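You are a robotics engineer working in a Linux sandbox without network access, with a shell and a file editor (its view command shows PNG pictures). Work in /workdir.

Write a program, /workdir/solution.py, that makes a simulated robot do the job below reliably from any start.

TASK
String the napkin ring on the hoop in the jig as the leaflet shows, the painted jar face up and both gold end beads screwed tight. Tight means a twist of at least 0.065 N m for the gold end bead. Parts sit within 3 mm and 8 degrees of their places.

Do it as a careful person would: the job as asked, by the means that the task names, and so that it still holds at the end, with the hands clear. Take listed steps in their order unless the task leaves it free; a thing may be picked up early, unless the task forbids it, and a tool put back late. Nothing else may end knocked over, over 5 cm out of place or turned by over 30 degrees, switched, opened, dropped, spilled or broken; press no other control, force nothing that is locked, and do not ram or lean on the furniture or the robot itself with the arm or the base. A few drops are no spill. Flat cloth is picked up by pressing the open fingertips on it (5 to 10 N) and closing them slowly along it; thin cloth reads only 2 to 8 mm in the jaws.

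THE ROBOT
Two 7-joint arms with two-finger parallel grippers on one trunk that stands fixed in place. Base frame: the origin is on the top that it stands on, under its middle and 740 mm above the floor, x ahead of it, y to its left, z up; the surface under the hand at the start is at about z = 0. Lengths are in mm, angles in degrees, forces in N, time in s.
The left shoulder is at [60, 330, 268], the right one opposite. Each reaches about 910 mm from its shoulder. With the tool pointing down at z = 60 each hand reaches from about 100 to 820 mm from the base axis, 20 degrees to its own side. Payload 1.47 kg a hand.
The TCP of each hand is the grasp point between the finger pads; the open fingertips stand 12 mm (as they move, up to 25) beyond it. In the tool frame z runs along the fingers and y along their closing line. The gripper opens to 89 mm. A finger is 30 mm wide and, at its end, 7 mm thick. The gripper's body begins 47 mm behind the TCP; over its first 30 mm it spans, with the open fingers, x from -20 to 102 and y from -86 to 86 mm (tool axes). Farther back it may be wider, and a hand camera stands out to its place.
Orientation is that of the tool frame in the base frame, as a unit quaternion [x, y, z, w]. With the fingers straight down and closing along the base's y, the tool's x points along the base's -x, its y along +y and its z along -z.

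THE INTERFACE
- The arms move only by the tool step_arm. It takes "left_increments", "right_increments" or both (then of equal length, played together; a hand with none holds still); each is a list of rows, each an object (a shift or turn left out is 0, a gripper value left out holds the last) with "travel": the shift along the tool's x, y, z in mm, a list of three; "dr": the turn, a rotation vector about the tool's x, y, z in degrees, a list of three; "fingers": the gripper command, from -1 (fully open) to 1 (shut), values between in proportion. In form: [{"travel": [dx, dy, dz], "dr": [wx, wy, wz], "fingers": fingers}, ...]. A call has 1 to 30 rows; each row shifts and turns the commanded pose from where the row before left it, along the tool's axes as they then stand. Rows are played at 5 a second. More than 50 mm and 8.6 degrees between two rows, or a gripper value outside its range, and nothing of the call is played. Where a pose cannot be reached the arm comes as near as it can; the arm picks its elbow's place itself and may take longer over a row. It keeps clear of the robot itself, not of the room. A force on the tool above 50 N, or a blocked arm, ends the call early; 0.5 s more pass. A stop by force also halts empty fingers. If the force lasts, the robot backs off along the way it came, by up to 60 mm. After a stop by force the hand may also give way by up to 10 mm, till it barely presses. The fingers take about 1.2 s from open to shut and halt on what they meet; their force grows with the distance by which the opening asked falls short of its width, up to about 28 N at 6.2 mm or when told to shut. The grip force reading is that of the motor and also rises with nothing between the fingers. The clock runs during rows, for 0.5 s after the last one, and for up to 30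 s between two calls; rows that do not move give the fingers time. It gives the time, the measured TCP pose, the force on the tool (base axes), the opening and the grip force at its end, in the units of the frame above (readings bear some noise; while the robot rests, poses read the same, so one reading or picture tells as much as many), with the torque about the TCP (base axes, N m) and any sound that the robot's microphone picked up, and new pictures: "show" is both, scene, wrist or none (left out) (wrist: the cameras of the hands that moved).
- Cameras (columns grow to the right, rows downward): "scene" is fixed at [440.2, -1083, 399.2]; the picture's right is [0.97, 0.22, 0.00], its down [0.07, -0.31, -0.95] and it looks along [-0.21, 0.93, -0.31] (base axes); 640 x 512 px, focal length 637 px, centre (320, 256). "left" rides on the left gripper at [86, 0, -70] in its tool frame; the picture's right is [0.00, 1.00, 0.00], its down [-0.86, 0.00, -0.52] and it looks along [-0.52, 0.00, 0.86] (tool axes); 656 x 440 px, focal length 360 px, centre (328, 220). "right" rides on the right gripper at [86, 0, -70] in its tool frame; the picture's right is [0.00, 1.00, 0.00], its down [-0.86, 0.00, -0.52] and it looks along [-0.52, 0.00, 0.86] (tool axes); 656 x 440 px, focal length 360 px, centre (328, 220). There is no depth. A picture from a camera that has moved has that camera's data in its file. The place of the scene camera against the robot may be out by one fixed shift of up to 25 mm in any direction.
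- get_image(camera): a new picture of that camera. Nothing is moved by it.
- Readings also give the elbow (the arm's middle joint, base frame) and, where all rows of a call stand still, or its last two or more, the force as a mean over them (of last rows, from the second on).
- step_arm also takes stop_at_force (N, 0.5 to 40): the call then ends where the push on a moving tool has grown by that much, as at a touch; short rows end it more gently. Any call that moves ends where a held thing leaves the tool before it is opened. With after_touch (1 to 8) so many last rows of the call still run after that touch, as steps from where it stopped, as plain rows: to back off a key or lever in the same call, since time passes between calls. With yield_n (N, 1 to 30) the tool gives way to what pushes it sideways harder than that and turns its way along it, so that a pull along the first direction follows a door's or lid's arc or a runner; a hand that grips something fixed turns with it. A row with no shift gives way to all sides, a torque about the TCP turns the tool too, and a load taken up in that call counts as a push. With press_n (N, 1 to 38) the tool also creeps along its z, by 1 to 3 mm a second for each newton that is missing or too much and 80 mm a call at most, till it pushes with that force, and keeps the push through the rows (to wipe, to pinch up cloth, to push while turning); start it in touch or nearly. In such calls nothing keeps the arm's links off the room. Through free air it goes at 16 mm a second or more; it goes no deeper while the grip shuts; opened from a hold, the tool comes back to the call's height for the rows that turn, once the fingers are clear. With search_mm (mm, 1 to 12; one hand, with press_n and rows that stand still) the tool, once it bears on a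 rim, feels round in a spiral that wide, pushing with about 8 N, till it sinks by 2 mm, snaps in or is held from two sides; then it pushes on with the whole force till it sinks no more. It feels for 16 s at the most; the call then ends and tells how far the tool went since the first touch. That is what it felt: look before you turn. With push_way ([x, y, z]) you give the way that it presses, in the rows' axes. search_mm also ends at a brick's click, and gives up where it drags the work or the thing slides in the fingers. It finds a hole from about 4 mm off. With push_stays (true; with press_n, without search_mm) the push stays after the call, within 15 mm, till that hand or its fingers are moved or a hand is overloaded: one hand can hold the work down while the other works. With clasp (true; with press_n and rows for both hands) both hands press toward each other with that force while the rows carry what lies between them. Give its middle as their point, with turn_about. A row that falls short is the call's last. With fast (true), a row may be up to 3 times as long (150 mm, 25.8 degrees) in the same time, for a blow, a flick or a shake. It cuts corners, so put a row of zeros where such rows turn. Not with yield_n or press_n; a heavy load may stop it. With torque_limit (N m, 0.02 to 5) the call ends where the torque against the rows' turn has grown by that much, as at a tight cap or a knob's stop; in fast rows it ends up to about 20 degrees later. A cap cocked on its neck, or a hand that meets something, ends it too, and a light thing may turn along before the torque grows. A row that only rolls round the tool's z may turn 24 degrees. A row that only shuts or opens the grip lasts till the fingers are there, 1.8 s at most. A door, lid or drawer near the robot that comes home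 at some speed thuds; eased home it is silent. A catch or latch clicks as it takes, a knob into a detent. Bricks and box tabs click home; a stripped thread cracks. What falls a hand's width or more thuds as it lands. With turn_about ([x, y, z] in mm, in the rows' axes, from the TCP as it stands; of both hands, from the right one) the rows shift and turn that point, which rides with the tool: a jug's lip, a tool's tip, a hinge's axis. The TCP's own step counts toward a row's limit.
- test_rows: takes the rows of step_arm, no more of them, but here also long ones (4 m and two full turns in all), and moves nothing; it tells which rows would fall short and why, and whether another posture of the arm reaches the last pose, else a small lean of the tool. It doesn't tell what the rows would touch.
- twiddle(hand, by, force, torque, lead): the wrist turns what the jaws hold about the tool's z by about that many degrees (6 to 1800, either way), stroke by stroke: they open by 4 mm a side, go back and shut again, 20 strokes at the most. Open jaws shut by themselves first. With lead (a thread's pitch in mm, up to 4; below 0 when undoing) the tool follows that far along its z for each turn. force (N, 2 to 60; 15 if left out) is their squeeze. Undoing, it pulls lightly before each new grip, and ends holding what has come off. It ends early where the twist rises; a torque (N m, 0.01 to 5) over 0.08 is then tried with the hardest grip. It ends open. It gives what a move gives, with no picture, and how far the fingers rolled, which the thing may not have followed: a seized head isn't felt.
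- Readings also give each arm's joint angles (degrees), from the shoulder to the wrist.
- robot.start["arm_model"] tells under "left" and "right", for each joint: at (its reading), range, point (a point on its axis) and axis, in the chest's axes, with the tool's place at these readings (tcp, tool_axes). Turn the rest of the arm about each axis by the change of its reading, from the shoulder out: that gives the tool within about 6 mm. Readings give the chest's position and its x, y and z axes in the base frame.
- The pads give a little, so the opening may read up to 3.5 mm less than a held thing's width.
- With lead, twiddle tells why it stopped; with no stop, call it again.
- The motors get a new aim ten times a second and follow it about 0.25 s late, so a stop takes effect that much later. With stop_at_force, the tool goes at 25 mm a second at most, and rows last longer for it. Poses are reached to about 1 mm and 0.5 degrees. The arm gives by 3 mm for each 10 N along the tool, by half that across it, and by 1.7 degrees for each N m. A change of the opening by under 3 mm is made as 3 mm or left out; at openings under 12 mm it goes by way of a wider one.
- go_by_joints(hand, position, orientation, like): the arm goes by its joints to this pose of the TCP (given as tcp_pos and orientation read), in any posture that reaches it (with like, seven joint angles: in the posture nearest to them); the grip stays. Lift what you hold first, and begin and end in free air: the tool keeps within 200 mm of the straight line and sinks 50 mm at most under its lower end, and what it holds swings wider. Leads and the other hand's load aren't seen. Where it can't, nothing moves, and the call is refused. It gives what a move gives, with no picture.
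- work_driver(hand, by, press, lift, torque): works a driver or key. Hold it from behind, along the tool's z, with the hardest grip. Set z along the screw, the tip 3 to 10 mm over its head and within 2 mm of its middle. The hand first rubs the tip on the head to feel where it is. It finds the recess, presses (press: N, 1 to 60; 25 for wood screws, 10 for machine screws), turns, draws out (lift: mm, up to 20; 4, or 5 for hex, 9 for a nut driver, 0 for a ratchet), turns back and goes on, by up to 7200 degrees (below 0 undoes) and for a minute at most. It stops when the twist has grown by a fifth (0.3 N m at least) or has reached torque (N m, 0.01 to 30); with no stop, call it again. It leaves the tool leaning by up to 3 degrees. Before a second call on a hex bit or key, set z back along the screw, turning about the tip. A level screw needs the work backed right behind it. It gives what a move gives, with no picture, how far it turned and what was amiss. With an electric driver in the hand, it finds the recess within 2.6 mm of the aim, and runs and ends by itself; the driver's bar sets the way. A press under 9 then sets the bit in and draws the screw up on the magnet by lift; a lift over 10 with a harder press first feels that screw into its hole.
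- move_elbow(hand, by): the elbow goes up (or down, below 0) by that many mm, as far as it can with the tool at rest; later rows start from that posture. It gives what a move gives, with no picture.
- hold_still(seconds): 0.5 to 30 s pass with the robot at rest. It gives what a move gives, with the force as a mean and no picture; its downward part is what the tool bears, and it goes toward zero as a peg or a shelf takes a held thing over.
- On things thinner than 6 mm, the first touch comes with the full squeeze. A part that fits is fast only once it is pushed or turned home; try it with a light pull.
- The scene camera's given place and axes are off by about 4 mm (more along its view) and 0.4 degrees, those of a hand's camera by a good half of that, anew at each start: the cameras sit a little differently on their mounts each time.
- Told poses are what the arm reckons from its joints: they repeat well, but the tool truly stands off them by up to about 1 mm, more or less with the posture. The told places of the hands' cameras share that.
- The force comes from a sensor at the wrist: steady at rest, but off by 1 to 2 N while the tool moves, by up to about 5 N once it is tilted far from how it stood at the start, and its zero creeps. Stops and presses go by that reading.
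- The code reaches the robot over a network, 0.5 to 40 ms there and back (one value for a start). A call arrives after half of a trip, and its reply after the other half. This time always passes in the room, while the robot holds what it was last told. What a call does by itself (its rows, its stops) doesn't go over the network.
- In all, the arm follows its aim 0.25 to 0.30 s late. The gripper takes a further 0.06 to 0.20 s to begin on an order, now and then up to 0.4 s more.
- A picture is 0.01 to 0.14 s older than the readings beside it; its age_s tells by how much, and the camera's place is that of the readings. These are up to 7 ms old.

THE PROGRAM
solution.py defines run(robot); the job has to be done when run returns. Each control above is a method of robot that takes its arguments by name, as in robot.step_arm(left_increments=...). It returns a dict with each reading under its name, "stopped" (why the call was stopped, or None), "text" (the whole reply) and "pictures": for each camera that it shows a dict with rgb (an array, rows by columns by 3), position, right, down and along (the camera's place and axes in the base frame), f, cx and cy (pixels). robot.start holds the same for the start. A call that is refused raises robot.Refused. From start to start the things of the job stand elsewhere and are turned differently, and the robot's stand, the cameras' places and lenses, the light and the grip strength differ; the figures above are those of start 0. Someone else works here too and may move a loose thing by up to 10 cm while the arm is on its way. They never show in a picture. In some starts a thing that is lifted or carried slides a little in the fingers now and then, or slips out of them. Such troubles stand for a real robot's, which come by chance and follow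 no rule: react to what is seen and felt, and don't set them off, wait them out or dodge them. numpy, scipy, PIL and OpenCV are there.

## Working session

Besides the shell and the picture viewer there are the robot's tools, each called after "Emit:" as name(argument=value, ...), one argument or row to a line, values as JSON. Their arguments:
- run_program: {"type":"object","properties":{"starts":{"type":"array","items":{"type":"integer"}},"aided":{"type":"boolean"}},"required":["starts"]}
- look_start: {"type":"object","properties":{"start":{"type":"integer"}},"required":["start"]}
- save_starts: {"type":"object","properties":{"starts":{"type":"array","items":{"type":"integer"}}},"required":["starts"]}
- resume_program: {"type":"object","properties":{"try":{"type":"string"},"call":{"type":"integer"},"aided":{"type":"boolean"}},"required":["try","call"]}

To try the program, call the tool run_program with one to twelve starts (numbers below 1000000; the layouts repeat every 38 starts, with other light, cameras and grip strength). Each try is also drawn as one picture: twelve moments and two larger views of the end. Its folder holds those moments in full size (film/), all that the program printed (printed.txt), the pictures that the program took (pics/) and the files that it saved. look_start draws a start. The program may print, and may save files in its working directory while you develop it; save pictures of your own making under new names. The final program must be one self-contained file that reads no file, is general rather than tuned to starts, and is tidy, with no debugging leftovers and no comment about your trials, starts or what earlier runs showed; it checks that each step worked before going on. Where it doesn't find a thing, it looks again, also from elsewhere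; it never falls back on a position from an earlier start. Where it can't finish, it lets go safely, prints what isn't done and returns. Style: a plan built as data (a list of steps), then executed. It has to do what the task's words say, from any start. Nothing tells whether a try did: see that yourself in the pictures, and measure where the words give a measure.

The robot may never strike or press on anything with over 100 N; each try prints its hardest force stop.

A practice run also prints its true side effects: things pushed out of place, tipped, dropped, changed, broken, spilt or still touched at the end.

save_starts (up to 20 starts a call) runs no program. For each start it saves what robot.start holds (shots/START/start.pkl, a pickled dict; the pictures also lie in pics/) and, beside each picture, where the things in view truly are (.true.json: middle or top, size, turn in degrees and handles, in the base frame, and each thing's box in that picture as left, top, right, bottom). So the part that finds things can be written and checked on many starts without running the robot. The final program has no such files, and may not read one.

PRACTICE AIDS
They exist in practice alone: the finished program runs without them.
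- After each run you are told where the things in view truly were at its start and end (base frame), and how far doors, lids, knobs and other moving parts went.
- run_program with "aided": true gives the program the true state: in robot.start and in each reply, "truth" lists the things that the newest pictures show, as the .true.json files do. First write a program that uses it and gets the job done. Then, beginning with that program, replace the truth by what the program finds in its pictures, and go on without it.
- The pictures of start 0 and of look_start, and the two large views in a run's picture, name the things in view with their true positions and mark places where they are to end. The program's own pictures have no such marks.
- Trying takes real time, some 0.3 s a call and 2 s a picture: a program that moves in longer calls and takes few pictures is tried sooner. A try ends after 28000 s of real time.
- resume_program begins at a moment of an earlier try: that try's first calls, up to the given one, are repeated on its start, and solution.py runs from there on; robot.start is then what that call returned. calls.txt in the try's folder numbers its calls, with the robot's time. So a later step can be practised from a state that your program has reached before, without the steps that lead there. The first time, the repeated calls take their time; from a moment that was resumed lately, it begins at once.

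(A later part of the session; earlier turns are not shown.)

View /workdir/v/m1.png

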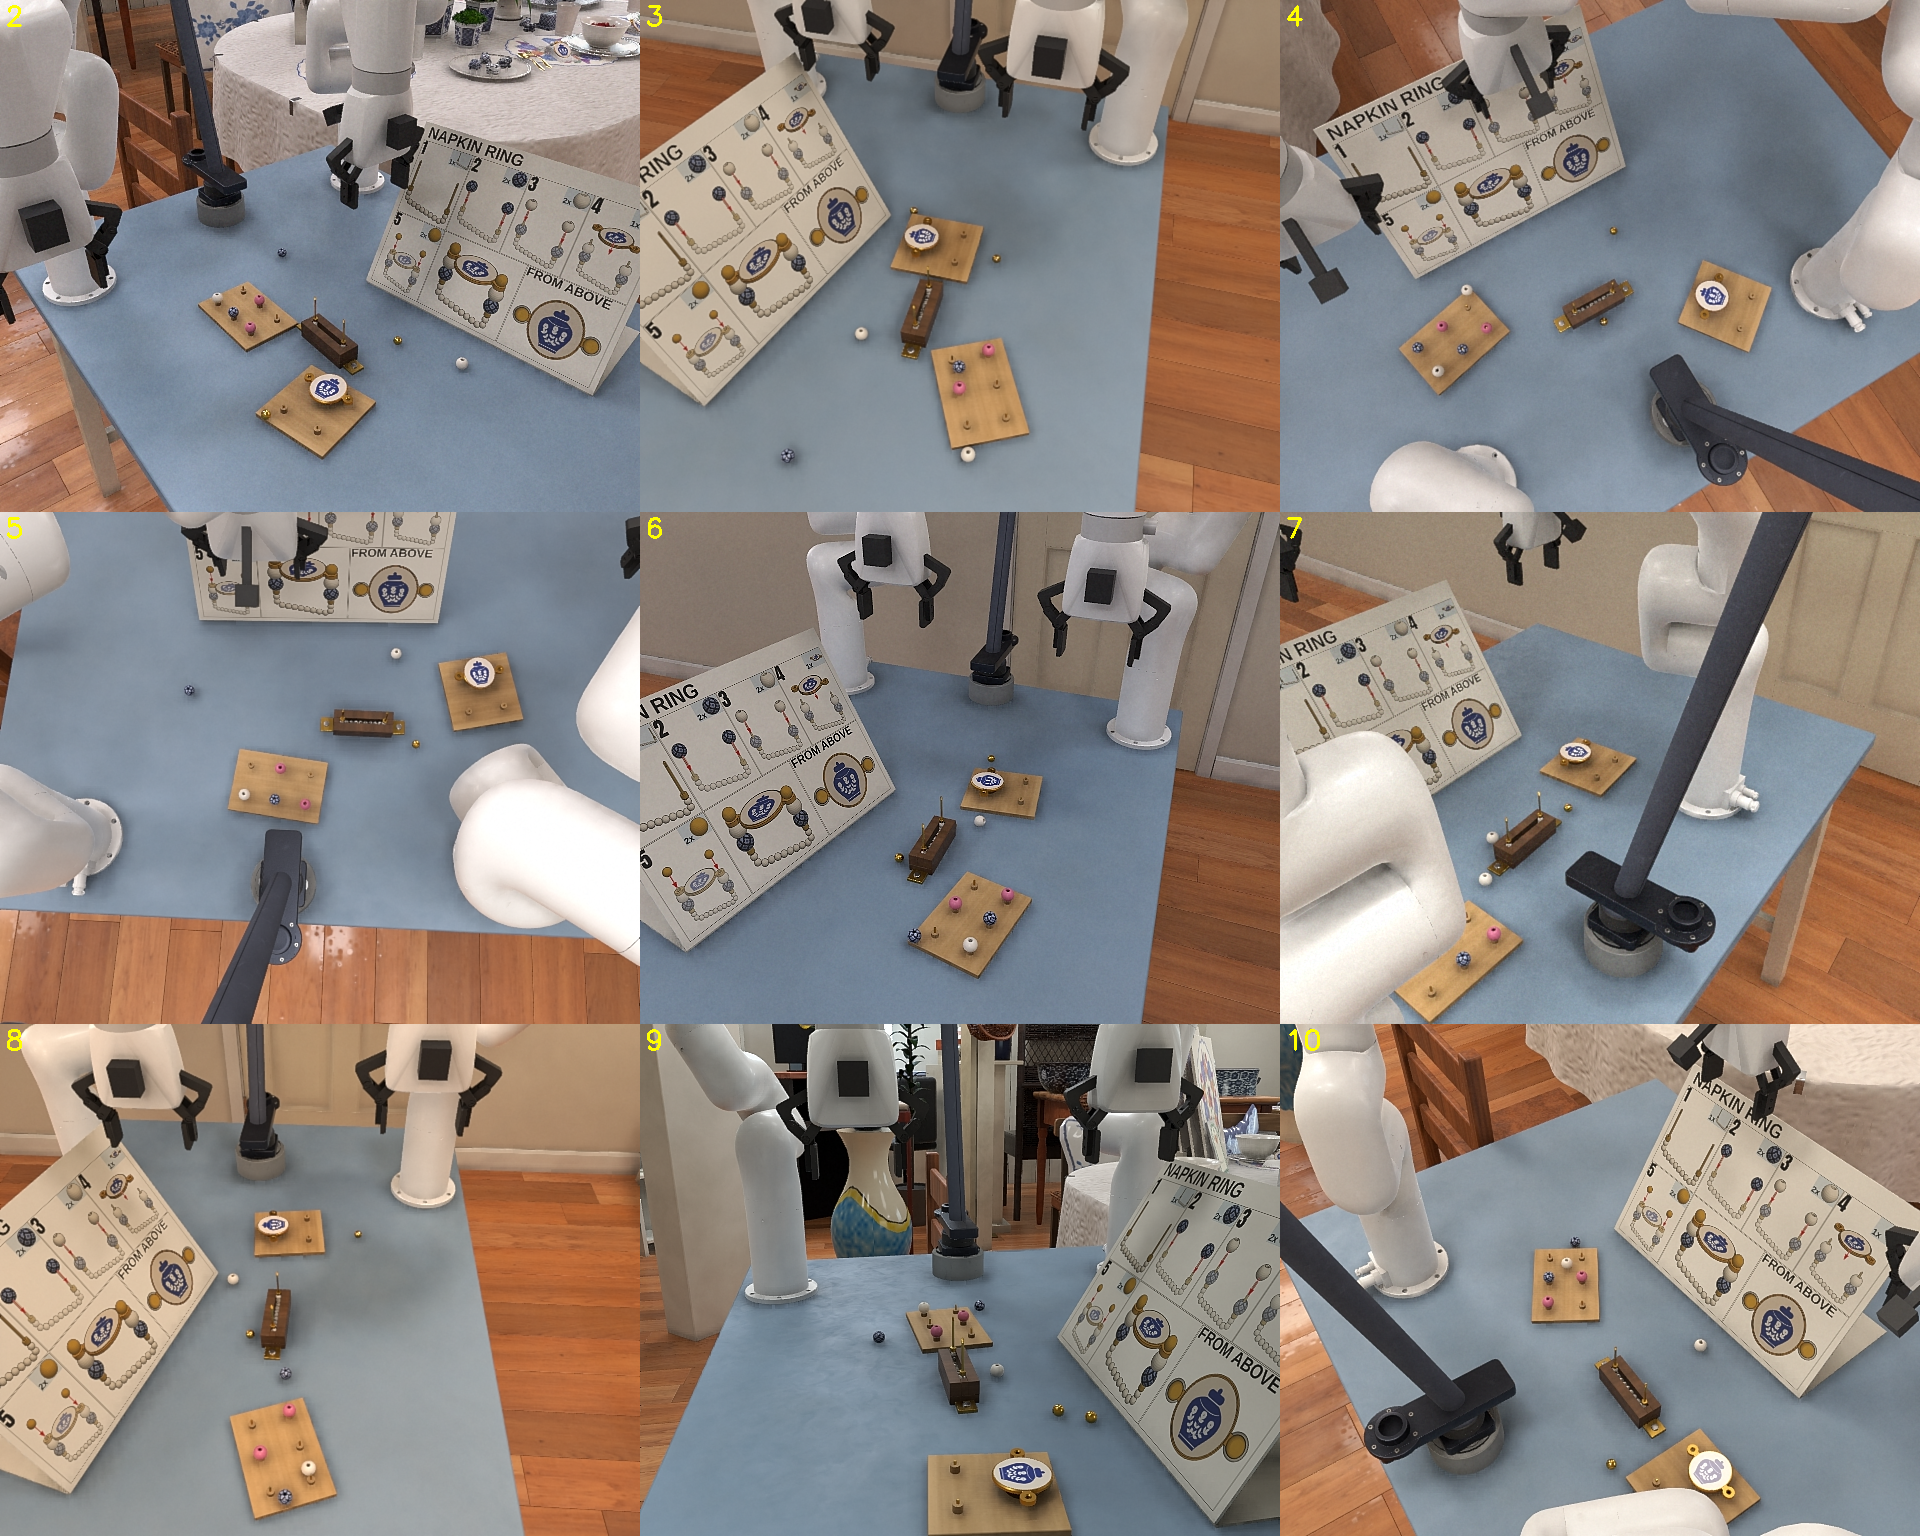

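```bash
cd /workdir; cat > lib0.py <<'E'
import numpy as np, pickle, math
from scipy.spatial.transform import Rotation as Rot
def Rz(a): return Rot.from_euler('z',a,degrees=True).as_matrix()
def Ry(a): return Rot.from_euler('y',a,degrees=True).as_matrix()
def Rx(a): return Rot.from_euler('x',a,degrees=True).as_matrix()
DOWN=np.diag([-1.,1,-1])
class B:
    def __init__(s,robot):
        s.r=robot; s.last=robot.start; s.log=[]
    def pose(s,h):
        return np.array(s.last[h+'_tcp_pos'],float), Rot.from_quat(s.last[h+'_orientation']).as_matrix()
    def rows(s,h,p,R,step=40,rs=8,fingers=None):
        p0,R0=s.pose(h); p=np.array(p,float)
        rv=Rot.from_matrix(R0.T@R).as_rotvec()
        n=max(1,int(math.ceil(np.linalg.norm(p-p0)/step)),int(math.ceil(np.degrees(np.linalg.norm(rv))/rs)))
        out=[]
        for i in range(n):
            Ri=R0@Rot.from_rotvec(rv*i/n).as_matrix()
            d={'travel':list(map(float,Ri.T@(p-p0)/n)),'dr':list(map(float,np.degrees(rv)/n))}
            if fingers is not None: d['fingers']=fingers
            out.append(d)
        return out
    def call(s,h,rows,**k):
        for i in range(0,len(rows),30):
            s.last=s.r.step_arm(**{h+'_increments':rows[i:i+30]},**k)
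            if s.last['stopped']: print('STOP',s.last['stopped']); break
        return s.last
    def move(s,h,p,R,step=40,fingers=None,**k):
        s.call(h,s.rows(h,p,R,step,fingers=fingers),**k)
        q,Q=s.pose(h)
        print('move',h,np.round(p,1),'err',np.round(q-p,1),np.round(np.degrees(Rot.from_matrix(R.T@Q).as_rotvec()),1),'w',s.last[h+'_gripper_width'],'F',s.last[h+'_wrist_force'],'t',s.last['t'],s.last[h+'_joint angles'])
    def snap(s,h,tag=''):
        r=s.r.get_image(camera=h)
        s.log.append((tag,h,{k:v for k,v in r.items()},{k:v for k,v in s.last.items() if k!='pictures'}))
        return r
    def save(s,name='log.pkl'):
        pickle.dump(s.log,open(name,'wb'))
E
cat lib0.py > solution.py; cat >> solution.py <<'E'
def run(robot):
    b=B(robot)
    print([m for m in dir(robot) if not m.startswith('_')])
    h='right'
    R=Rz(45)@DOWN
    b.move(h,[380,-350,200],R)
    r=b.snap(h,'a'); print({k:v for k,v in r.items() if k!='pictures'})
    R=Rz(45)@DOWN
    b.move(h,[308,-209,130],R)
    b.snap(h,'hoop')
    R=Rz(45)@DOWN
    b.move(h,[308+20,-209+20,100],R)
    b.snap(h,'hoop')
    b.move(h,[383,-301,100],R)
    b.move(h,[383+15,-301+15,40],R)
    b.snap(h,'gold')
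    b.move(h,[383,-301,100],R)
    R=Rz(25)@DOWN
    b.move(h,[436+20,-409+10,100],R)
    b.move(h,[436+20,-409+10,60],R)
    b.snap(h,'med')
    b.move(h,[496+20,-490+10,100],R)
    b.move(h,[496+20,-490+10,40],R)
    b.snap(h,'gold90')
    b.move(h,[350,-520,60],R)
    for f in (-1,-0.5,0,0.3,0.5,0.6,0.7,1):
        b.move(h,[350,-520,40],R,fingers=f)
        b.call(h,[{'fingers':f}]+[{}]*3)
        b.snap(h,'f%s'%f)
        b.move(h,[350,-520,5],R,step=2,stop_at_force=3)
        print(f,b.last['text'])
    b.move(h,[350,-520,100],R)
    b.save()
E
```

```text
(no output)
```

Emit:
run_program(
  starts=[0],
  aided=true,
)

```text
start 0: the program ran to its end; ended at 57 s after 50 calls; force stops 0; side effects: none; picture: runs/004_start0/film.png
truly, at the start (base frame, mm): white bead middle [50.0, -98.0, 8.0], turned 110.0 degrees; blue bead middle [209.0, -228.0, 8.0], turned -172.0 degrees; blue bead middle [186.0, 23.0, 8.0], turned 86.0 degrees; white bead middle [434.0, -195.0, 8.0], turned 57.0 degrees; jar medallion middle [436.0, -409.0, 22.0], turned -65.0 degrees; gold end bead middle [383.0, -301.0, 6.0], turned -138.0 degrees; gold end bead middle [496.0, -490.0, 7.0], turned -141.0 degrees; napkin ring leaflet middle [578.0, -86.0, 133.0], turned -53.0 degrees; medallion board middle [412.0, -420.0, 10.0], turned -65.0 degrees; brass hoop middle [308.0, -209.0, 46.0], turned -45.0 degrees; pink bead middle [192.0, -49.0, 22.0], turned -45.0 degrees; pink bead middle [190.0, -121.0, 22.0], turned -45.0 degrees; bead board middle [173.0, -67.0, 12.0], turned -45.0 degrees
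truly, at the end (base frame, mm): white bead middle [50.0, -98.0, 8.0], turned 110.0 degrees; blue bead middle [209.0, -228.0, 8.0], turned -172.0 degrees; blue bead middle [186.0, 23.0, 8.0], turned 86.0 degrees; white bead middle [434.0, -195.0, 8.0], turned 57.0 degrees; jar medallion middle [436.0, -409.0, 22.0], turned -65.0 degrees; gold end bead middle [383.0, -301.0, 6.0], turned -138.0 degrees; gold end bead middle [496.0, -490.0, 7.0], turned -141.0 degrees; medallion board middle [412.0, -420.0, 10.0], turned -65.0 degrees; napkin ring leaflet middle [578.0, -86.0, 133.0], turned -53.0 degrees; brass hoop middle [308.0, -209.0, 46.0], turned -45.0 degrees; pink bead middle [192.0, -49.0, 22.0], turned -45.0 degrees; pink bead middle [190.0, -121.0, 22.0], turned -45.0 degrees; bead board middle [173.0, -67.0, 12.0], turned -45.0 degrees
.1, 67.5, 154.0, -18.6, 23.9, 135.4]
0.7 t: 50.9
left_tcp_pos: [388.9, -42.1, 324.6]
left_orientation: [0.001, 1.0, 0.0, 0.0]
left_wrist_force: [-0.2, 0.0, 0.5]
left_moment: [0.0, -0.03, -0.01]
left_gripper_width: 88.8
left_finger_force: 0.1
left_joint angles: [42.4, 3.4, 6.4, 97.1, -0.4, 79.5, -131.3]
left_elbow: [106.9, 278.8, 557.2]
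right_tcp_pos: [350.0, -519.5, 25.5]
right_orientation: [-0.216, 0.976, 0.0, 0.001]
right_wrist_force: [-0.4, 0.1, 0.7]
right_moment: [0.0, -0.02, -0.01]
right_gripper_width: 12.9
right_finger_force: 0.0
right_joint angles: [-104.1, 8.1, 67.5, 154.0, -18.6, 23.9, 135.4]
right_elbow: [92.0, -400.9, 554.9]
right joints allow a turn about the tool's z of: [40.0, -350.0]
chest position: [0.1, -0.0, 267.8]
chest axes: [[1.0, 0.0, 0.0], [0.0, 1.0, 0.0], [0.0, 0.0, 1.0]]
stopped in row 10 (right hand): the force on the tool changed by as much as was asked; the commanded pose now lies on the row's line, as far along as the tool got
move right [ 350 -520   40] err [-0.4 -0.9  0.1] [ 0.  -0.1  0. ] w 0.0 F [0.0, 0.0, 0.1] t 52.1 [-114.8, -0.9, 81.7, 154.3, 2.2, 25.8, 120.1]
STOP stopped in row 10 (right hand): the force on the tool changed by as much as was asked; the commanded pose now lies on the row's line, as far along as the tool got
move right [ 350 -520    5] err [ 0.  -0.7 19.4] [ 0.  -0.1  0. ] w 0.0 F [-0.3, -0.3, 0.7] t 56.0 [-103.6, 8.6, 66.6, 153.8, -19.7, 23.9, 136.0]
1 t: 56.0
left_tcp_pos: [388.9, -42.1, 324.6]
left_orientation: [0.001, 1.0, 0.0, 0.0]
left_wrist_force: [-0.3, 0.4, 0.4]
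left_moment: [-0.06, -0.03, 0.0]
left_gripper_width: 88.8
left_finger_force: 0.1
left_joint angles: [42.4, 3.4, 6.4, 97.1, -0.4, 79.5, -131.3]
left_elbow: [106.9, 278.8, 557.2]
right_tcp_pos: [350.0, -520.7, 24.4]
right_orientation: [-0.216, 0.976, 0.0, 0.001]
right_wrist_force: [-0.3, -0.3, 0.7]
right_moment: [0.02, 0.0, -0.01]
right_gripper_width: 0.0
right_finger_force: 22.7
right_joint angles: [-103.6, 8.6, 66.6, 153.8, -19.7, 23.9, 136.0]
right_elbow: [92.1, -403.8, 555.0]
right joints allow a turn about the tool's z of: [40.0, -350.0]
chest position: [0.1, -0.0, 267.8]
chest axes: [[1.0, 0.0, 0.0], [0.0, 1.0, 0.0], [0.0, 0.0, 1.0]]
stopped in row 10 (right hand): the force on the tool changed by as much as was asked; the commanded pose now lies on the row's line, as far along as the tool got
move right [ 350 -520  100] err [ 0.5 -0.3  0.7] [0.2 0.2 0. ] w 0.0 F [0.3, -0.1, 0.3] t 57.3 [-92.6, -21.4, 61.4, 150.9, 27.5, 43.1, 101.3]
```

```bash
cd /workdir; ls runs/004_start0 runs/004_start0/pics | head -60; grep -v '^left\|^right_\|^chest' runs/004_start0/printed.txt | cut -c1-260 | head -70
```

```text
runs/004_start0:
calls.txt
film
film.png
log.pkl
pics
printed.txt
solution.py

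runs/004_start0/pics:
000_left.json
000_left.png
000_right.json
000_right.png
000_scene.json
000_scene.png
002_right.json
002_right.png
004_right.json
004_right.png
006_right.json
006_right.png
010_right.json
010_right.png
014_right.json
014_right.png
018_right.json
018_right.png
022_right.json
022_right.png
027_right.json
027_right.png
032_right.json
032_right.png
037_right.json
037_right.png
042_right.json
042_right.png
047_right.json
047_right.png
052_right.json
052_right.png
057_right.json
057_right.png
['Refused', 'start']
move right [ 380 -350  200] err [-0.2  0.  -0.4] [ 0.1  0.4 -0.2] w 88.8 F [0.0, 0.0, 0.5] t 1.8 [-44.6, -35.1, 37.2, 147.0, 22.3, 64.1, 111.9]
{'stopped': None, 'text': 'taken', 'taken': '', 'truth': [{'name': 'white bead', 'centre': [50.0, -98.0, 8.0], 'size': [18.0, 18.0, 16.0], 'yaw': 110.0, 'tilt': 0, 'foot_top_z': [0.0, 16.0]}, {'name': 'blue bead', 'centre': [209.0, -228.0, 8.0], 'size': [18.0,
move right [ 308 -209  130] err [0.4 0.6 0.4] [ 0.1 -0.3 -0. ] w 88.8 F [0.0, -0.1, 0.4] t 3.5 [-24.5, -48.0, 51.8, 160.2, 41.8, 61.4, 127.9]
move right [ 328 -189  100] err [0.1 0.2 0.5] [-0.4  0.2 -0. ] w 88.8 F [-0.4, -0.2, 0.3] t 4.5 [-30.8, -37.8, 61.8, 157.2, 43.4, 52.3, 129.8]
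move right [ 383 -301  100] err [ 0.5 -1.3  0.8] [ 0.2 -0.2  0.2] w 88.8 F [-0.2, -0.4, 0.1] t 5.8 [-49.8, -26.9, 57.5, 154.9, 32.6, 45.0, 115.6]
move right [ 398 -286   40] err [-0.3  1.1 -0.5] [-0.3  0.1  0.3] w 88.8 F [0.0, 0.1, 0.1] t 6.8 [-73.8, -6.7, 83.9, 154.9, 15.5, 26.9, 131.5]
move right [ 383 -301  100] err [-1.1  0.1 -0.2] [ 0.4 -0.2 -0.3] w 88.8 F [0.0, 0.0, 0.1] t 7.8 [-48.1, -26.6, 56.4, 155.5, 31.9, 44.2, 116.0]
move right [ 456 -399  100] err [0.6 0.  0. ] [-0.1  0.1 -0.1] w 88.8 F [0.1, 0.2, 0.7] t 9.1 [-81.9, -2.0, 72.1, 141.0, 3.1, 39.8, 142.8]
move right [ 456 -399   60] err [ 0.  -0.5 -0.8] [-0.   0.2 -0.1] w 88.8 F [0.0, 0.1, 0.2] t 10.1 [-74.7, 12.3, 63.2, 142.0, -19.8, 34.2, 159.6]
move right [ 516 -480  100] err [-0.1 -1.   1. ] [-0.  -0.4  0. ] w 88.8 F [0.2, 0.0, 0.3] t 11.2 [-72.8, 21.2, 56.5, 123.9, -24.2, 46.3, 154.0]
move right [ 516 -480   40] err [-0.8  1.2 -0.5] [ 0.1  0.1 -0.1] w 88.8 F [-0.1, 0.3, 0.2] t 12.2 [-66.1, 29.4, 48.6, 124.7, -34.9, 40.4, 161.5]
move right [ 350 -520   60] err [ 0.   0.4 -0.2] [ 0.2 -0.1  0. ] w 88.8 F [0.0, 0.2, 0.2] t 13.9 [-97.7, -9.6, 67.1, 153.6, 17.1, 31.2, 109.4]
move right [ 350 -520   40] err [ 0.7 -0.4  0.6] [-0.4  0.  -0.1] w 88.8 F [0.1, 0.0, 0.2] t 14.6 [-106.1, -0.1, 72.9, 153.9, 0.5, 26.4, 121.2]
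STOP stopped in row 16 (right hand): the force on the tool changed by as much as was asked; the commanded pose now lies on the row's line, as far along as the tool got
move right [ 350 -520    5] err [-0.4 -0.4  7.6] [ 0.1  0.1 -0.1] w 88.8 F [-0.1, 0.0, 1.0] t 19.6 [-94.2, 11.2, 56.2, 153.4, -25.5, 22.3, 140.3]
-1 t: 19.6
right joints allow a turn about the tool's z of: [40.0, -350.0]
stopped in row 16 (right hand): the force on the tool changed by as much as was asked; the commanded pose now lies on the row's line, as far along as the tool got
move right [ 350 -520   40] err [0.5 0.3 0. ] [ 0.1  0.1 -0.1] w 67.0 F [0.2, 0.2, 0.0] t 20.7 [-105.4, -0.5, 72.5, 154.3, 0.9, 25.9, 121.3]
STOP stopped in row 13 (right hand): the force on the tool changed by as much as was asked; the commanded pose now lies on the row's line, as far along as the tool got
move right [ 350 -520    5] err [ 1.9 -0.6 14.7] [ 0.1  0.1 -0.1] w 67.0 F [-0.1, -0.2, 0.9] t 25.1 [-97.1, 9.5, 60.1, 153.4, -21.5, 23.3, 137.6]
-0.5 t: 25.1
right joints allow a turn about the tool's z of: [40.0, -350.0]
stopped in row 13 (right hand): the force on the tool changed by as much as was asked; the commanded pose now lies on the row's line, as far along as the tool got
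move right [ 350 -520   40] err [-0.9  1.1 -0.3] [ 0.  -0.2  0. ] w 44.0 F [0.1, 0.3, 0.2] t 26.4 [-107.7, -1.6, 75.1, 154.7, 3.8, 25.6, 119.1]
STOP stopped in row 11 (right hand): the force on the tool changed by as much as was asked; the commanded pose now lies on the row's line, as far along as the tool got
move right [ 350 -520    5] err [-0.6 -0.1 18.9] [ 0.  -0.2  0. ] w 44.0 F [-0.4, 0.2, 0.7] t 30.5 [-101.4, 7.9, 64.7, 154.1, -18.0, 23.4, 134.8]
0 t: 30.5
right joints allow a turn about the tool's z of: [40.0, -350.0]
stopped in row 11 (right hand): the force on the tool changed by as much as was asked; the commanded pose now lies on the row's line, as far along as the tool got
move right [ 350 -520   40] err [0.1 0.3 0. ] [ 0.  -0.2  0. ] w 30.7 F [0.0, 0.0, 0.1] t 31.8 [-109.6, -1.0, 76.7, 154.4, 2.7, 25.7, 119.9]
STOP stopped in row 10 (right hand): the force on the tool changed by as much as was asked; the commanded pose now lies on the row's line, as far along as the tool got
move right [ 350 -520    5] err [-0.1  0.2 20.1] [ 0.  -0.1  0. ] w 30.7 F [0.0, 0.3, 0.9] t 35.6 [-102.7, 7.7, 66.2, 154.1, -17.6, 23.6, 134.5]
0.3 t: 35.6
right joints allow a turn about the tool's z of: [40.0, -350.0]
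stopped in row 10 (right hand): the force on the tool changed by as much as was asked; the commanded pose now lies on the row's line, as far along as the tool got
move right [ 350 -520   40] err [ 0.  -0.2 -0.1] [-0.1  0.3  0. ] w 21.8 F [-0.2, -0.2, 0.0] t 36.9 [-110.2, -0.4, 77.2, 154.1, 0.3, 26.2, 121.8]
STOP stopped in row 10 (right hand): the force on the tool changed by as much as was asked; the commanded pose now lies on the row's line, as far along as the tool got
move right [ 350 -520    5] err [ 0.  -0.2 20.6] [-0.1  0.3  0. ] w 21.8 F [0.2, -0.2, 1.0] t 40.6 [-102.8, 8.0, 66.3, 153.7, -18.6, 24.4, 135.5]
0.5 t: 40.6
right joints allow a turn about the tool's z of: [40.0, -350.0]
stopped in row 10 (right hand): the force on the tool changed by as much as was asked; the commanded pose now lies on the row's line, as far along as the tool got
move right [ 350 -520   40] err [-0.4  0.  -0.3] [ 0.  -0.2  0. ] w 18.1 F [0.1, -0.2, 0.0] t 41.9 [-113.0, -1.1, 80.1, 154.5, 2.7, 25.6, 119.8]
STOP stopped in row 10 (right hand): the force on the tool changed by as much as was asked; the commanded pose now lies on the row's line, as far along as the tool got
move right [ 350 -520    5] err [ 0.2  0.2 20.5] [ 0.  -0.1  0. ] w 18.1 F [-0.3, -0.2, 0.7] t 45.8 [-103.8, 8.1, 67.2, 154.0, -18.5, 23.9, 135.3]
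0.6 t: 45.8
right joints allow a turn about the tool's z of: [40.0, -350.0]
stopped in row 10 (right hand): the force on the tool changed by as much as was asked; the commanded pose now lies on the row's line, as far along as the tool got
move right [ 350 -520   40] err [-0.2  0.  -0.2] [ 0.  -0.1  0. ] w 12.9 F [-0.1, -0.2, 0.2] t 47.0 [-114.2, -1.1, 81.4, 154.4, 2.8, 25.7, 119.8]
STOP stopped in row 10 (right hand): the force on the tool changed by as much as was asked; the commanded pose now lies on the row's line, as far along as the tool got
move right [ 350 -520    5] err [ 0.   0.5 20.5] [ 0.  -0.1  0. ] w 12.9 F [-0.4, 0.1, 0.7] t 50.9 [-104.1, 8.1, 67.5, 154.0, -18.6, 23.9, 135.4]
0.7 t: 50.9
right joints allow a turn about the tool's z of: [40.0, -350.0]
stopped in row 10 (right hand): the force on the tool changed by as much as was asked; the commanded pose now lies on the row's line, as far along as the tool got
move right [ 350 -520   40] err [-0.4 -0.9  0.1] [ 0.  -0.1  0. ] w 0.0 F [0.0, 0.0, 0.1] t 52.1 [-114.8, -0.9, 81.7, 154.3, 2.2, 25.8, 120.1]
STOP stopped in row 10 (right hand): the force on the tool changed by as much as was asked; the commanded pose now lies on the row's line, as far along as the tool got
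move right [ 350 -520    5] err [ 0.  -0.7 19.4] [ 0.  -0.1  0. ] w 0.0 F [-0.3, -0.3, 0.7] t 56.0 [-103.6, 8.6, 66.6, 153.8, -19.7, 23.9, 136.0]
1 t: 56.0
right joints allow a turn about the tool's z of: [40.0, -350.0]
stopped in row 10 (right hand): the force on the tool changed by as much as was asked; the commanded pose now lies on the row's line, as far along as the tool got
move right [ 350 -520  100] err [ 0.5 -0.3  0.7] [0.2 0.2 0. ] w 0.0 F [0.3, -0.1, 0.3] t 57.3 [-92.6, -21.4, 61.4, 150.9, 27.5, 43.1, 101.3]
```

```bash
cd /workdir; cat > crop.py <<'E'
import sys,cv2,numpy as np
# usage: crop.py out cols scale file[:x0,y0,x1,y1] ...
out=sys.argv[1]; cols=int(sys.argv[2]); sc=float(sys.argv[3]); ims=[]
for a in sys.argv[4:]:
    f,*c=a.split(':'); im=cv2.imread(f)
    if c:
        x0,y0,x1,y1=map(int,c[0].split(',')); im=im[y0:y1,x0:x1]
    im=cv2.resize(im,None,fx=sc,fy=sc,interpolation=cv2.INTER_CUBIC if sc>1 else cv2.INTER_AREA)
    cv2.putText(im,f.split('/')[-1][:-4],(3,14),0,0.5,(0,255,255),1); ims.append(im)
H=max(i.shape[0] for i in ims); W=max(i.shape[1] for i in ims)
ims=[np.pad(i,((0,H-i.shape[0]),(0,W-i.shape[1]),(0,0))) for i in ims]
while len(ims)%cols: ims.append(ims[0]*0)
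cv2.imwrite(out,np.vstack([np.hstack(ims[i:i+cols]) for i in range(0,len(ims),cols)]))
E
P=runs/004_start0/pics; python3 crop.py v/a.png 2 1 $P/002_right.png $P/004_right.png $P/006_right.png $P/010_right.png $P/014_right.png $P/018_right.png
```

```text
(no output)
```

View /workdir/v/a.png

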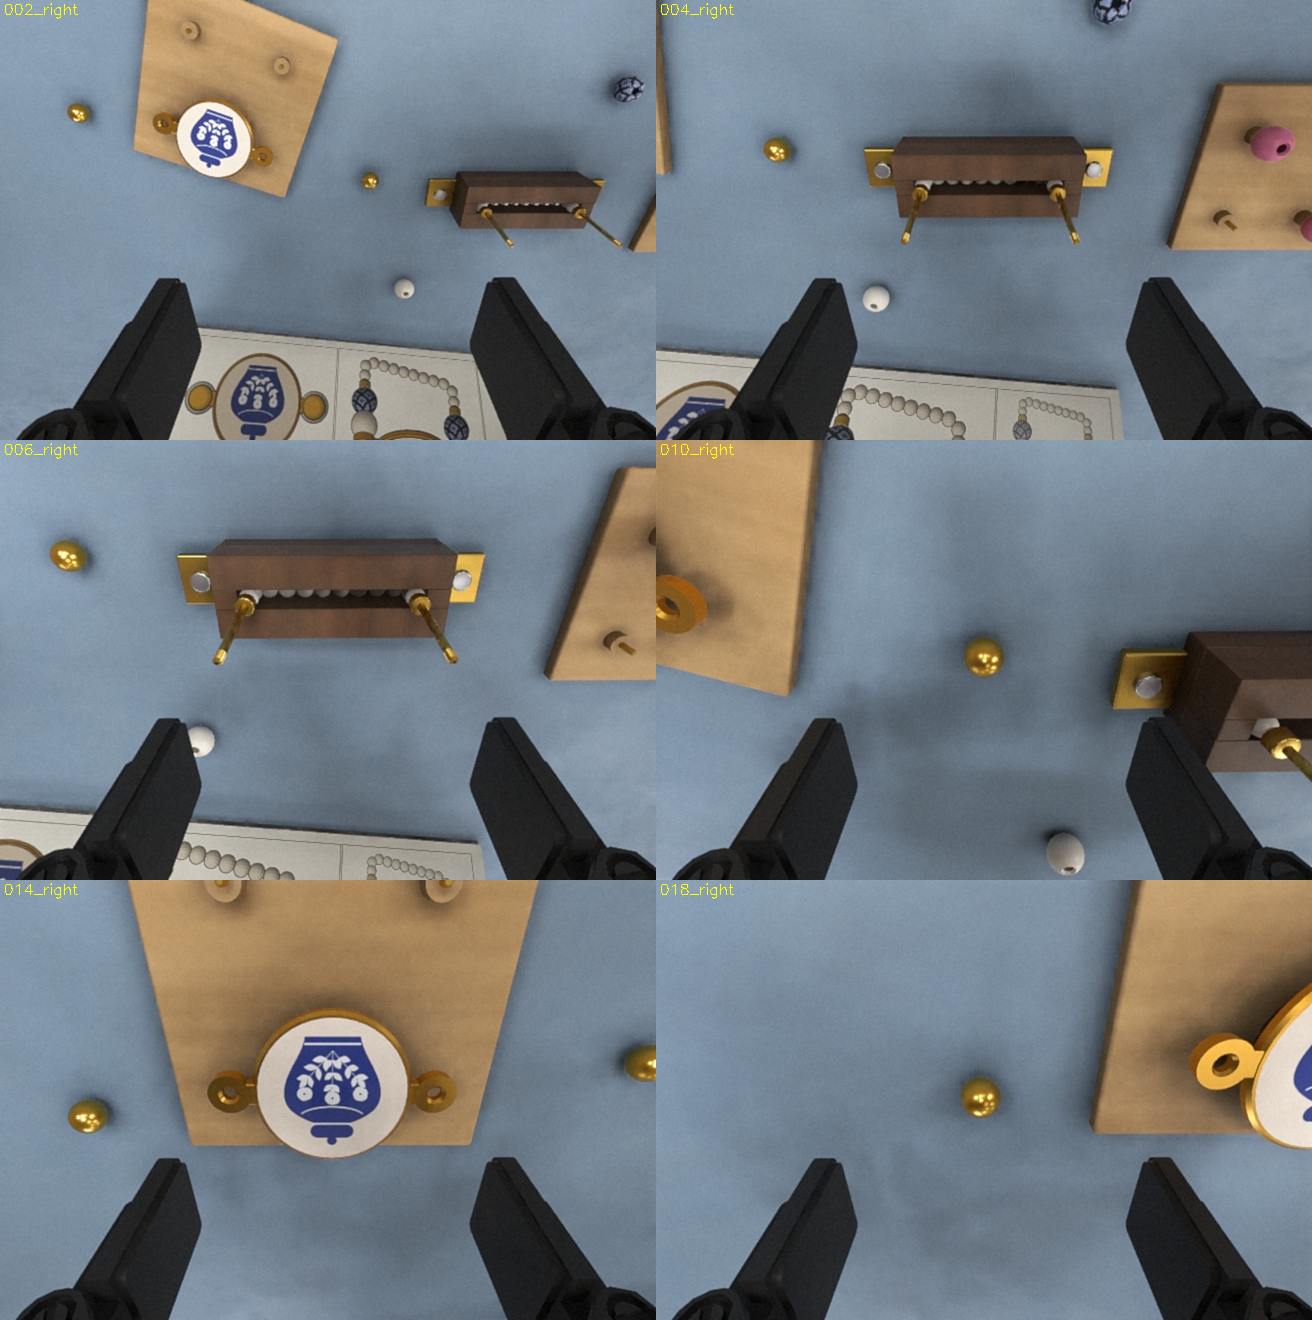

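```bash
cd /workdir; P=runs/004_start0/pics; python3 crop.py v/a.png 3 4 $P/006_right.png:190,140,290,240 $P/010_right.png:278,167,378,267 $P/018_right.png:275,167,375,267 $P/014_right.png:190,160,290,260 $P/018_right.png:520,135,620,235 $P/010_right.png:556,260,656,360; python3 crop.py v/b.png 2 1 $P/047_right.png $P/057_right.png
```

```text
(no output)
```

View /workdir/v/a.png

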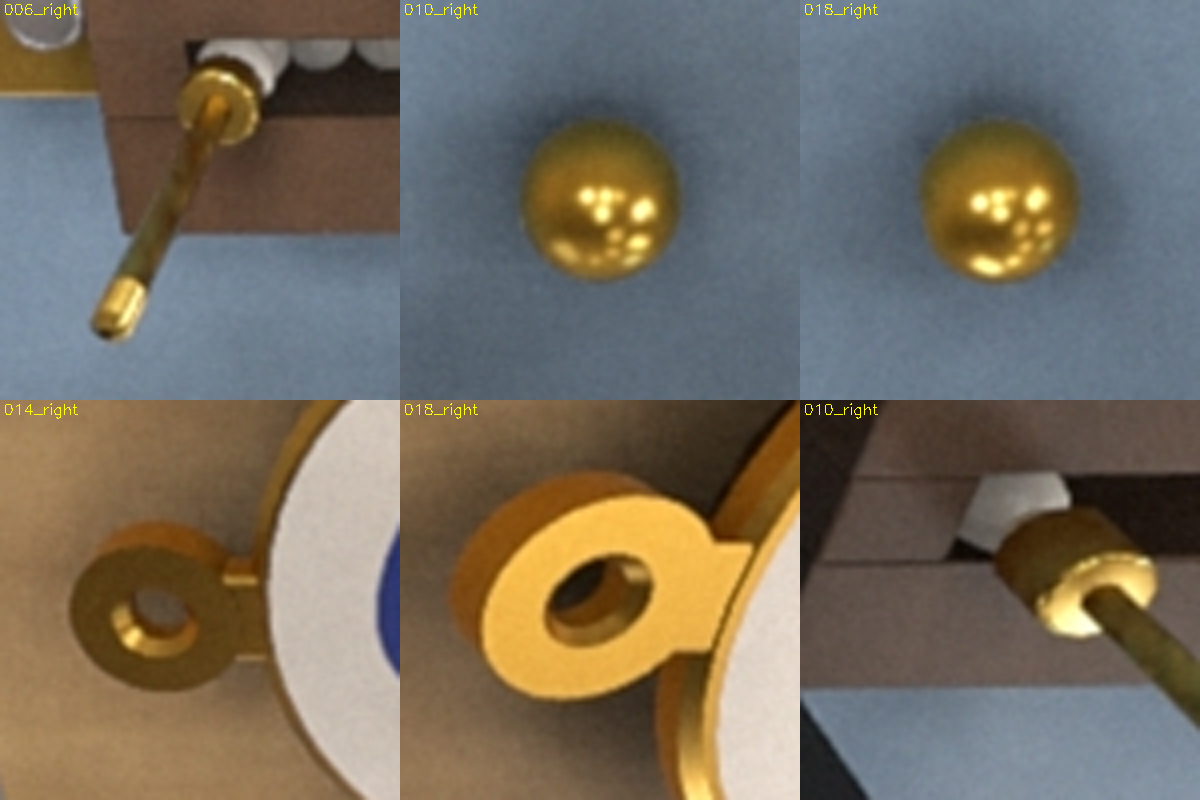

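View /workdir/v/b.png

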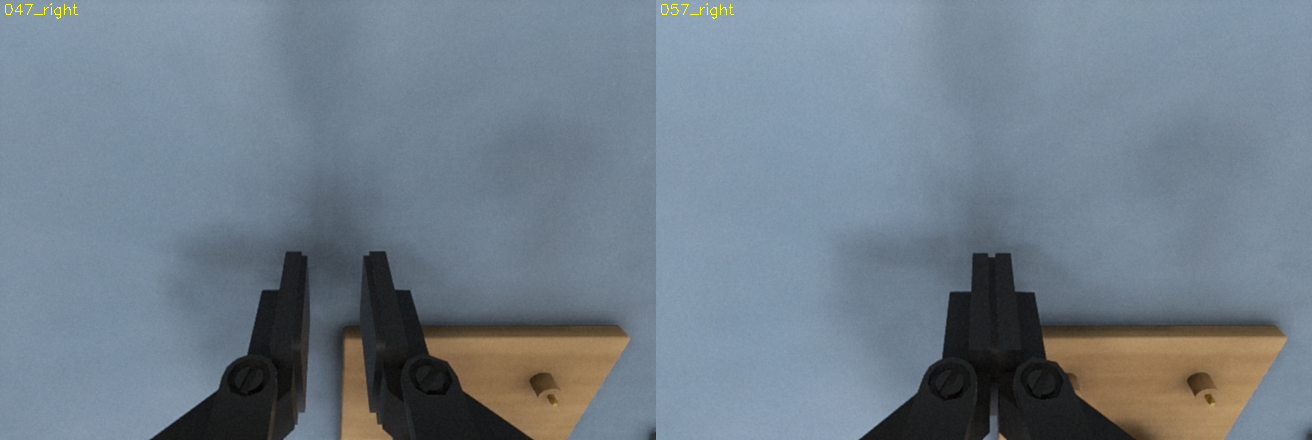

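```bash
cd /workdir; cat lib0.py > solution.py; cat >> solution.py <<'E'
def run(robot):
    b=B(robot)
    h='right'
    c=np.array([496,-490,7.])
    b.move(h,[450,-490,150],DOWN)
    for yaw in range(0,320,45):
        R=Rz(yaw)@DOWN
        b.move(h,c+[0,0,50]+R@np.array([30,0,0]),R)
        b.snap(h,'g0')
    for yaw in range(315,-10,-45):
        R=Rz(yaw)@Ry(-20)@DOWN
        b.move(h,c+[0,0,45]+Rz(yaw)@np.array([-45,0,0]),R)
        b.snap(h,'g20')
    b.move(h,[450,-450,200],DOWN)
    b.move(h,[350,-350,200],Rz(90)@DOWN)
    c=np.array([209,-228,8.])
    for yaw in (135,180,225):
        R=Rz(yaw)@DOWN
        b.move(h,c+[0,0,150],R)
    b.move(h,c+[0,0,40],R)
    b.snap(h,'blue')
    b.move(h,c+[0,0,40]+R@np.array([-40,0,0]),R)
    b.snap(h,'blue')
    b.move(h,c+[0,0,150],R)
    b.save()
E
```

```text
(no output)
```

Emit:
run_program(
  starts=[0],
  aided=true,
)

```text
start 0: the program ran to its end; ended at 44 s after 43 calls; force stops 0; side effects: none; picture: runs/005_start0/film.png
truly, at the start (base frame, mm): white bead middle [50.0, -98.0, 8.0], turned 110.0 degrees; blue bead middle [209.0, -228.0, 8.0], turned -172.0 degrees; blue bead middle [186.0, 23.0, 8.0], turned 86.0 degrees; white bead middle [434.0, -195.0, 8.0], turned 57.0 degrees; jar medallion middle [436.0, -409.0, 22.0], turned -65.0 degrees; gold end bead middle [383.0, -301.0, 6.0], turned -138.0 degrees; gold end bead middle [496.0, -490.0, 7.0], turned -141.0 degrees; napkin ring leaflet middle [578.0, -86.0, 133.0], turned -53.0 degrees; medallion board middle [412.0, -420.0, 10.0], turned -65.0 degrees; brass hoop middle [308.0, -209.0, 46.0], turned -45.0 degrees; pink bead middle [192.0, -49.0, 22.0], turned -45.0 degrees; pink bead middle [190.0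, -121.0, 22.0], turned -45.0 degrees; bead board middle [173.0, -67.0, 12.0], turned -45.0 degrees
truly, at the end (base frame, mm): white bead middle [50.0, -98.0, 8.0], turned 110.0 degrees; blue bead middle [209.0, -228.0, 8.0], turned -172.0 degrees; blue bead middle [186.0, 23.0, 8.0], turned 86.0 degrees; white bead middle [434.0, -195.0, 8.0], turned 57.0 degrees; jar medallion middle [436.0, -409.0, 22.0], turned -65.0 degrees; gold end bead middle [383.0, -301.0, 6.0], turned -138.0 degrees; gold end bead middle [496.0, -490.0, 7.0], turned -141.0 degrees; brass hoop middle [308.0, -209.0, 46.0], turned -45.0 degrees; pink bead middle [190.0, -121.0, 22.0], turned -45.0 degrees; bead board middle [173.0, -67.0, 12.0], turned -45.0 degrees; pink bead middle [192.0, -49.0, 22.0], turned -45.0 degrees; napkin ring leaflet middle [578.0, -86.0, 133.0], turned -53.0 degrees; medallion board middle [412.0, -420.0, 10.0], turned -65.0 degrees
 -468.8   57. ] err [ 0.  -0.1  0.1] [0.3 0.  0.3] w 88.8 F [-0.1, 0.1, 0.0] t 16.9 [-95.9, 58.5, 83.7, 129.5, -67.9, 66.3, -107.6]
move right [ 464.2 -458.2   52. ] err [ 0.1  0.4 -0.7] [-0.1  0.2 -0.2] w 88.8 F [1.3, -0.1, -0.1] t 18.0 [-101.9, 50.3, 85.0, 144.6, -91.8, 54.4, -87.3]
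move right [ 496. -445.   52.] err [ 0.2 -0.3  0.1] [-0.1 -0.   0.3] w 88.8 F [0.3, 0.1, 0.5] t 19.9 [-79.0, 48.0, 78.0, 129.3, -77.1, 70.1, -45.4]
move right [ 527.8 -458.2   52. ] err [ 0.2  0.5 -0.3] [-0.1 -0.2 -0.1] w 88.8 F [-0.3, 0.5, 0.6] t 21.7 [-63.5, 51.3, 67.3, 108.4, -61.4, 80.5, -15.4]
move right [ 541. -490.   52.] err [-0.3 -0.4 -0.4] [-0. -0. -0.] w 88.8 F [-1.1, 0.3, -0.1] t 23.5 [-61.5, 55.0, 61.4, 94.2, -47.9, 83.8, 13.3]
move right [ 527.8 -521.8   52. ] err [-0.1  0.   0.3] [-0.1 -0.  -0.1] w 88.8 F [-0.7, 0.1, -0.3] t 25.3 [-70.8, 53.3, 59.4, 96.4, -35.8, 75.6, 44.4]
move right [ 496. -535.   52.] err [-0.1 -0.3  0.4] [ 0.1 -0.   0.5] w 88.8 F [-0.1, 0.1, -0.1] t 27.1 [-85.8, 43.3, 59.6, 114.7, -23.9, 54.1, 75.8]
move right [ 464.2 -521.8   52. ] err [-0.2 -0.2 -0.7] [-0.1 -0.1 -0.3] w 88.8 F [0.0, 0.1, -0.4] t 28.8 [-97.2, 28.3, 63.0, 137.7, -11.3, 26.5, 106.9]
move right [ 451. -490.   52.] err [-0.1  0.2 -0.2] [ 0.  -0.3  0.1] w 88.8 F [0.5, -0.8, -0.3] t 30.7 [-83.1, 10.0, 58.3, 154.0, 9.3, 2.6, 144.3]
move right [ 450 -450  200] err [0.4 0.  0.2] [ 0.   0.1 -0.5] w 88.8 F [-0.5, 0.0, 0.4] t 32.2 [-89.7, -26.5, 66.3, 130.9, 27.2, 63.3, 140.7]
move right [ 350 -350  200] err [0.4 0.4 0.8] [ 0.2 -0.4  0.2] w 88.8 F [0.1, 0.4, 0.2] t 35.2 [-45.6, -43.6, 36.4, 151.3, 26.6, 68.3, 62.2]
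move right [ 209. -228.  158.] err [ 0.4 -0.4  0. ] [-0.2  0.2  0. ] w 88.8 F [0.2, 0.1, 0.0] t 36.9 [-4.8, -77.3, 36.2, 171.0, 35.1, 84.7, 45.7]
move right [ 209. -228.  158.] err [-0.3  0.5 -0.7] [-0.1 -0.2  0.1] w 88.8 F [0.0, -0.2, 0.3] t 38.7 [5.9, -71.3, 27.7, 172.1, 26.7, 78.6, 9.8]
move right [ 209. -228.  158.] err [0.1 0.  0.5] [ 0.1 -0.1 -0. ] w 88.8 F [0.1, -0.4, 0.3] t 40.4 [16.4, -67.6, 17.7, 172.8, 17.1, 74.6, -26.5]
move right [ 209. -228.   48.] err [ 0.2 -0.7 -0.5] [ 0.2 -0.2  0.1] w 88.8 F [-0.1, 0.3, 0.3] t 42.4 [73.5, -69.6, -67.9, 180.8, -67.9, 69.4, 29.4]
move right [ 180.7 -256.3   48. ] err [25.4 25.1 -0.4] [-0.   0.1 -0. ] w 88.8 F [0.0, -0.1, 0.4] t 43.3 [76.6, -84.6, -75.4, 181.0, -75.6, 84.2, 32.6]
move right [ 209. -228.  158.] err [-0.4 -0.7  0.3] [-0.2  0.2 -0. ] w 88.8 F [-0.4, 0.0, 0.1] t 44.5 [89.1, -90.2, -44.8, 169.2, -45.5, 97.8, 36.4]
```

```bash
cd /workdir; cat > dv.py <<'E'
import numpy as np, cv2, pickle
def proj(pic,P):
    d=np.asarray(P,float)-pic['position']
    z=d@pic['along']
    return np.stack([pic['cx']+pic['f']*(d@pic['right'])/z, pic['cy']+pic['f']*(d@pic['down'])/z],-1)
def virt(pic,c,half,n=200):
    # view straight at c
    d=np.asarray(c,float)-pic['position']; L=np.linalg.norm(d); a=d/L
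    r=np.cross(a,[0,0,1.]); r/=np.linalg.norm(r); dn=np.cross(a,r)
    g=(np.arange(n)-(n-1)/2)/n*2*half
    P=np.asarray(c)+g[None,:,None]*r+g[:,None,None]*dn
    uv=proj(pic,P).astype(np.float32)
    return cv2.remap(pic['rgb'],uv[...,0]-0.5,uv[...,1]-0.5,cv2.INTER_CUBIC)
def sheet(ims,cols,out,labels=None):
    ims=[np.ascontiguousarray(i[:,:,::-1]) if i.ndim==3 else np.dstack([i]*3) for i in ims]
    if labels:
        for i,l in zip(ims,labels): cv2.putText(i,str(l),(2,12),0,0.42,(0,255,255),1)
    H=max(i.shape[0] for i in ims); W=max(i.shape[1] for i in ims)
    ims=[np.pad(i,((0,H-i.shape[0]),(0,W-i.shape[1]),(0,0))) for i in ims]
    while len(ims)%cols: ims.append(ims[0]*0)
    cv2.imwrite(out,np.vstack([np.hstack(ims[i:i+cols]) for i in range(0,len(ims),cols)]))
E
python3 -c "
from dv import *
L=pickle.load(open('runs/005_start0/log.pkl','rb'))
ims=[];lab=[]
for tag,h,r,l in L:
    pic=r['pictures'][h]
    c=[496,-490,7] if tag[0]=='g' else [209,-228,8]
    ims.append(virt(pic,c,13)); d=pic['position']-np.array(c); lab.append('az%d el%d d%d'%(np.degrees(np.arctan2(d[1],d[0])),np.degrees(np.arcsin(d[2]/np.linalg.norm(d))),np.linalg.norm(d)))
sheet(ims,6,'v/a.png',lab)
"
```

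```text
(no output)
```

View /workdir/v/a.png

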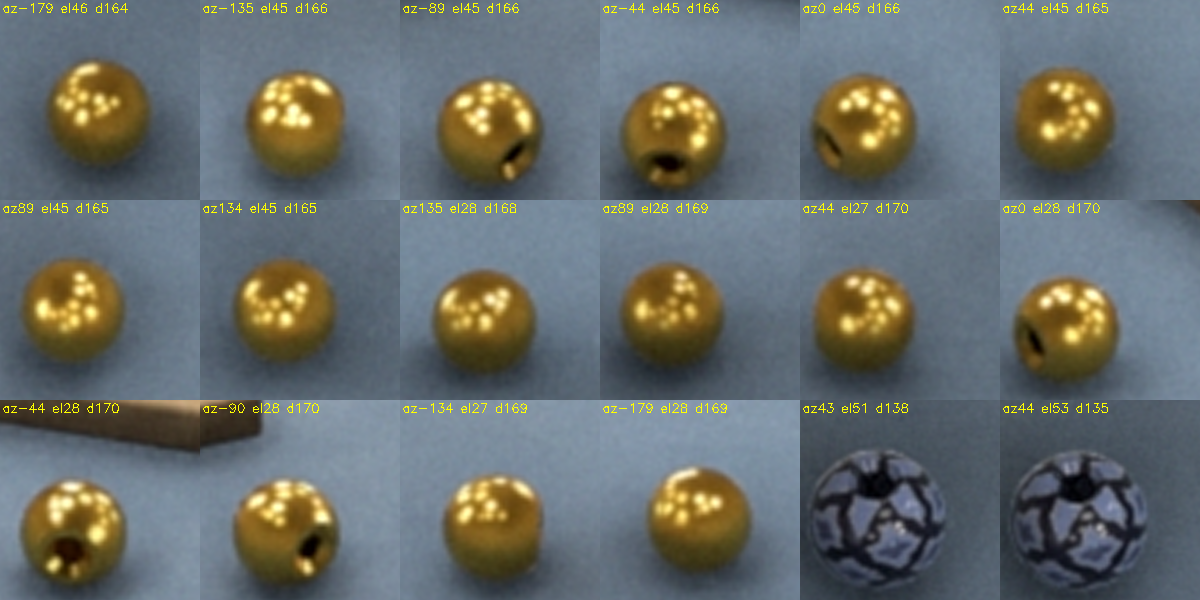

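```bash
cd /workdir; cat lib0.py > solution.py; cat >> solution.py <<'E'
def run(robot):
    b=B(robot)
    h='left'
    def show(tag,r=None):
        r=r or b.last
        print(tag,r['t'],r[h+'_tcp_pos'],r[h+'_orientation'],r[h+'_joint angles'],r[h+'_elbow'])
    b.move(h,[350,200,330],Rz(-120)@DOWN)
    for i in range(3):
        b.call(h,[{}]); show('zero')
    for d in (0.3,0.3,0.3,-0.3,-0.3,-0.3):
        b.call(h,[{'travel':[d,0,0]}]); show('x%g'%d)
    b.last=robot.hold_still(seconds=1); show('hold')
    b.move(h,[350,200,130],Rz(-120)@DOWN)
    for i in range(3):
        b.call(h,[{}]); show('zero')
    def test(p,R):
        rows=b.rows(h,p,R,step=4000,rs=170)
        r=robot.test_rows(**{h+'_increments':rows}); print('TEST',p,r)
    test([400,200,130],Rz(-120)@DOWN)
    test([900,0,30],Rz(-120)@DOWN)
    test([0,0,100],Rz(-120)@DOWN)
    test([350,200,130],Rz(0)@DOWN)
    test([32,-203,30],Rz(-180)@DOWN)
    test([350,200,-50],Rz(-120)@DOWN)
    b.move(h,[350,200,330],Rz(-180)@DOWN)
    b.move(h,[280,150,330],Rz(-180)@DOWN)
    b.snap(h)
    b.move(h,[280,100,330],Rz(-180)@Ry(31)@DOWN)
    b.snap(h)
    b.move(h,[280,100,330],Rz(-180)@Ry(-15)@DOWN)
    b.snap(h)
    b.save()
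E
```

```text
(no output)
```

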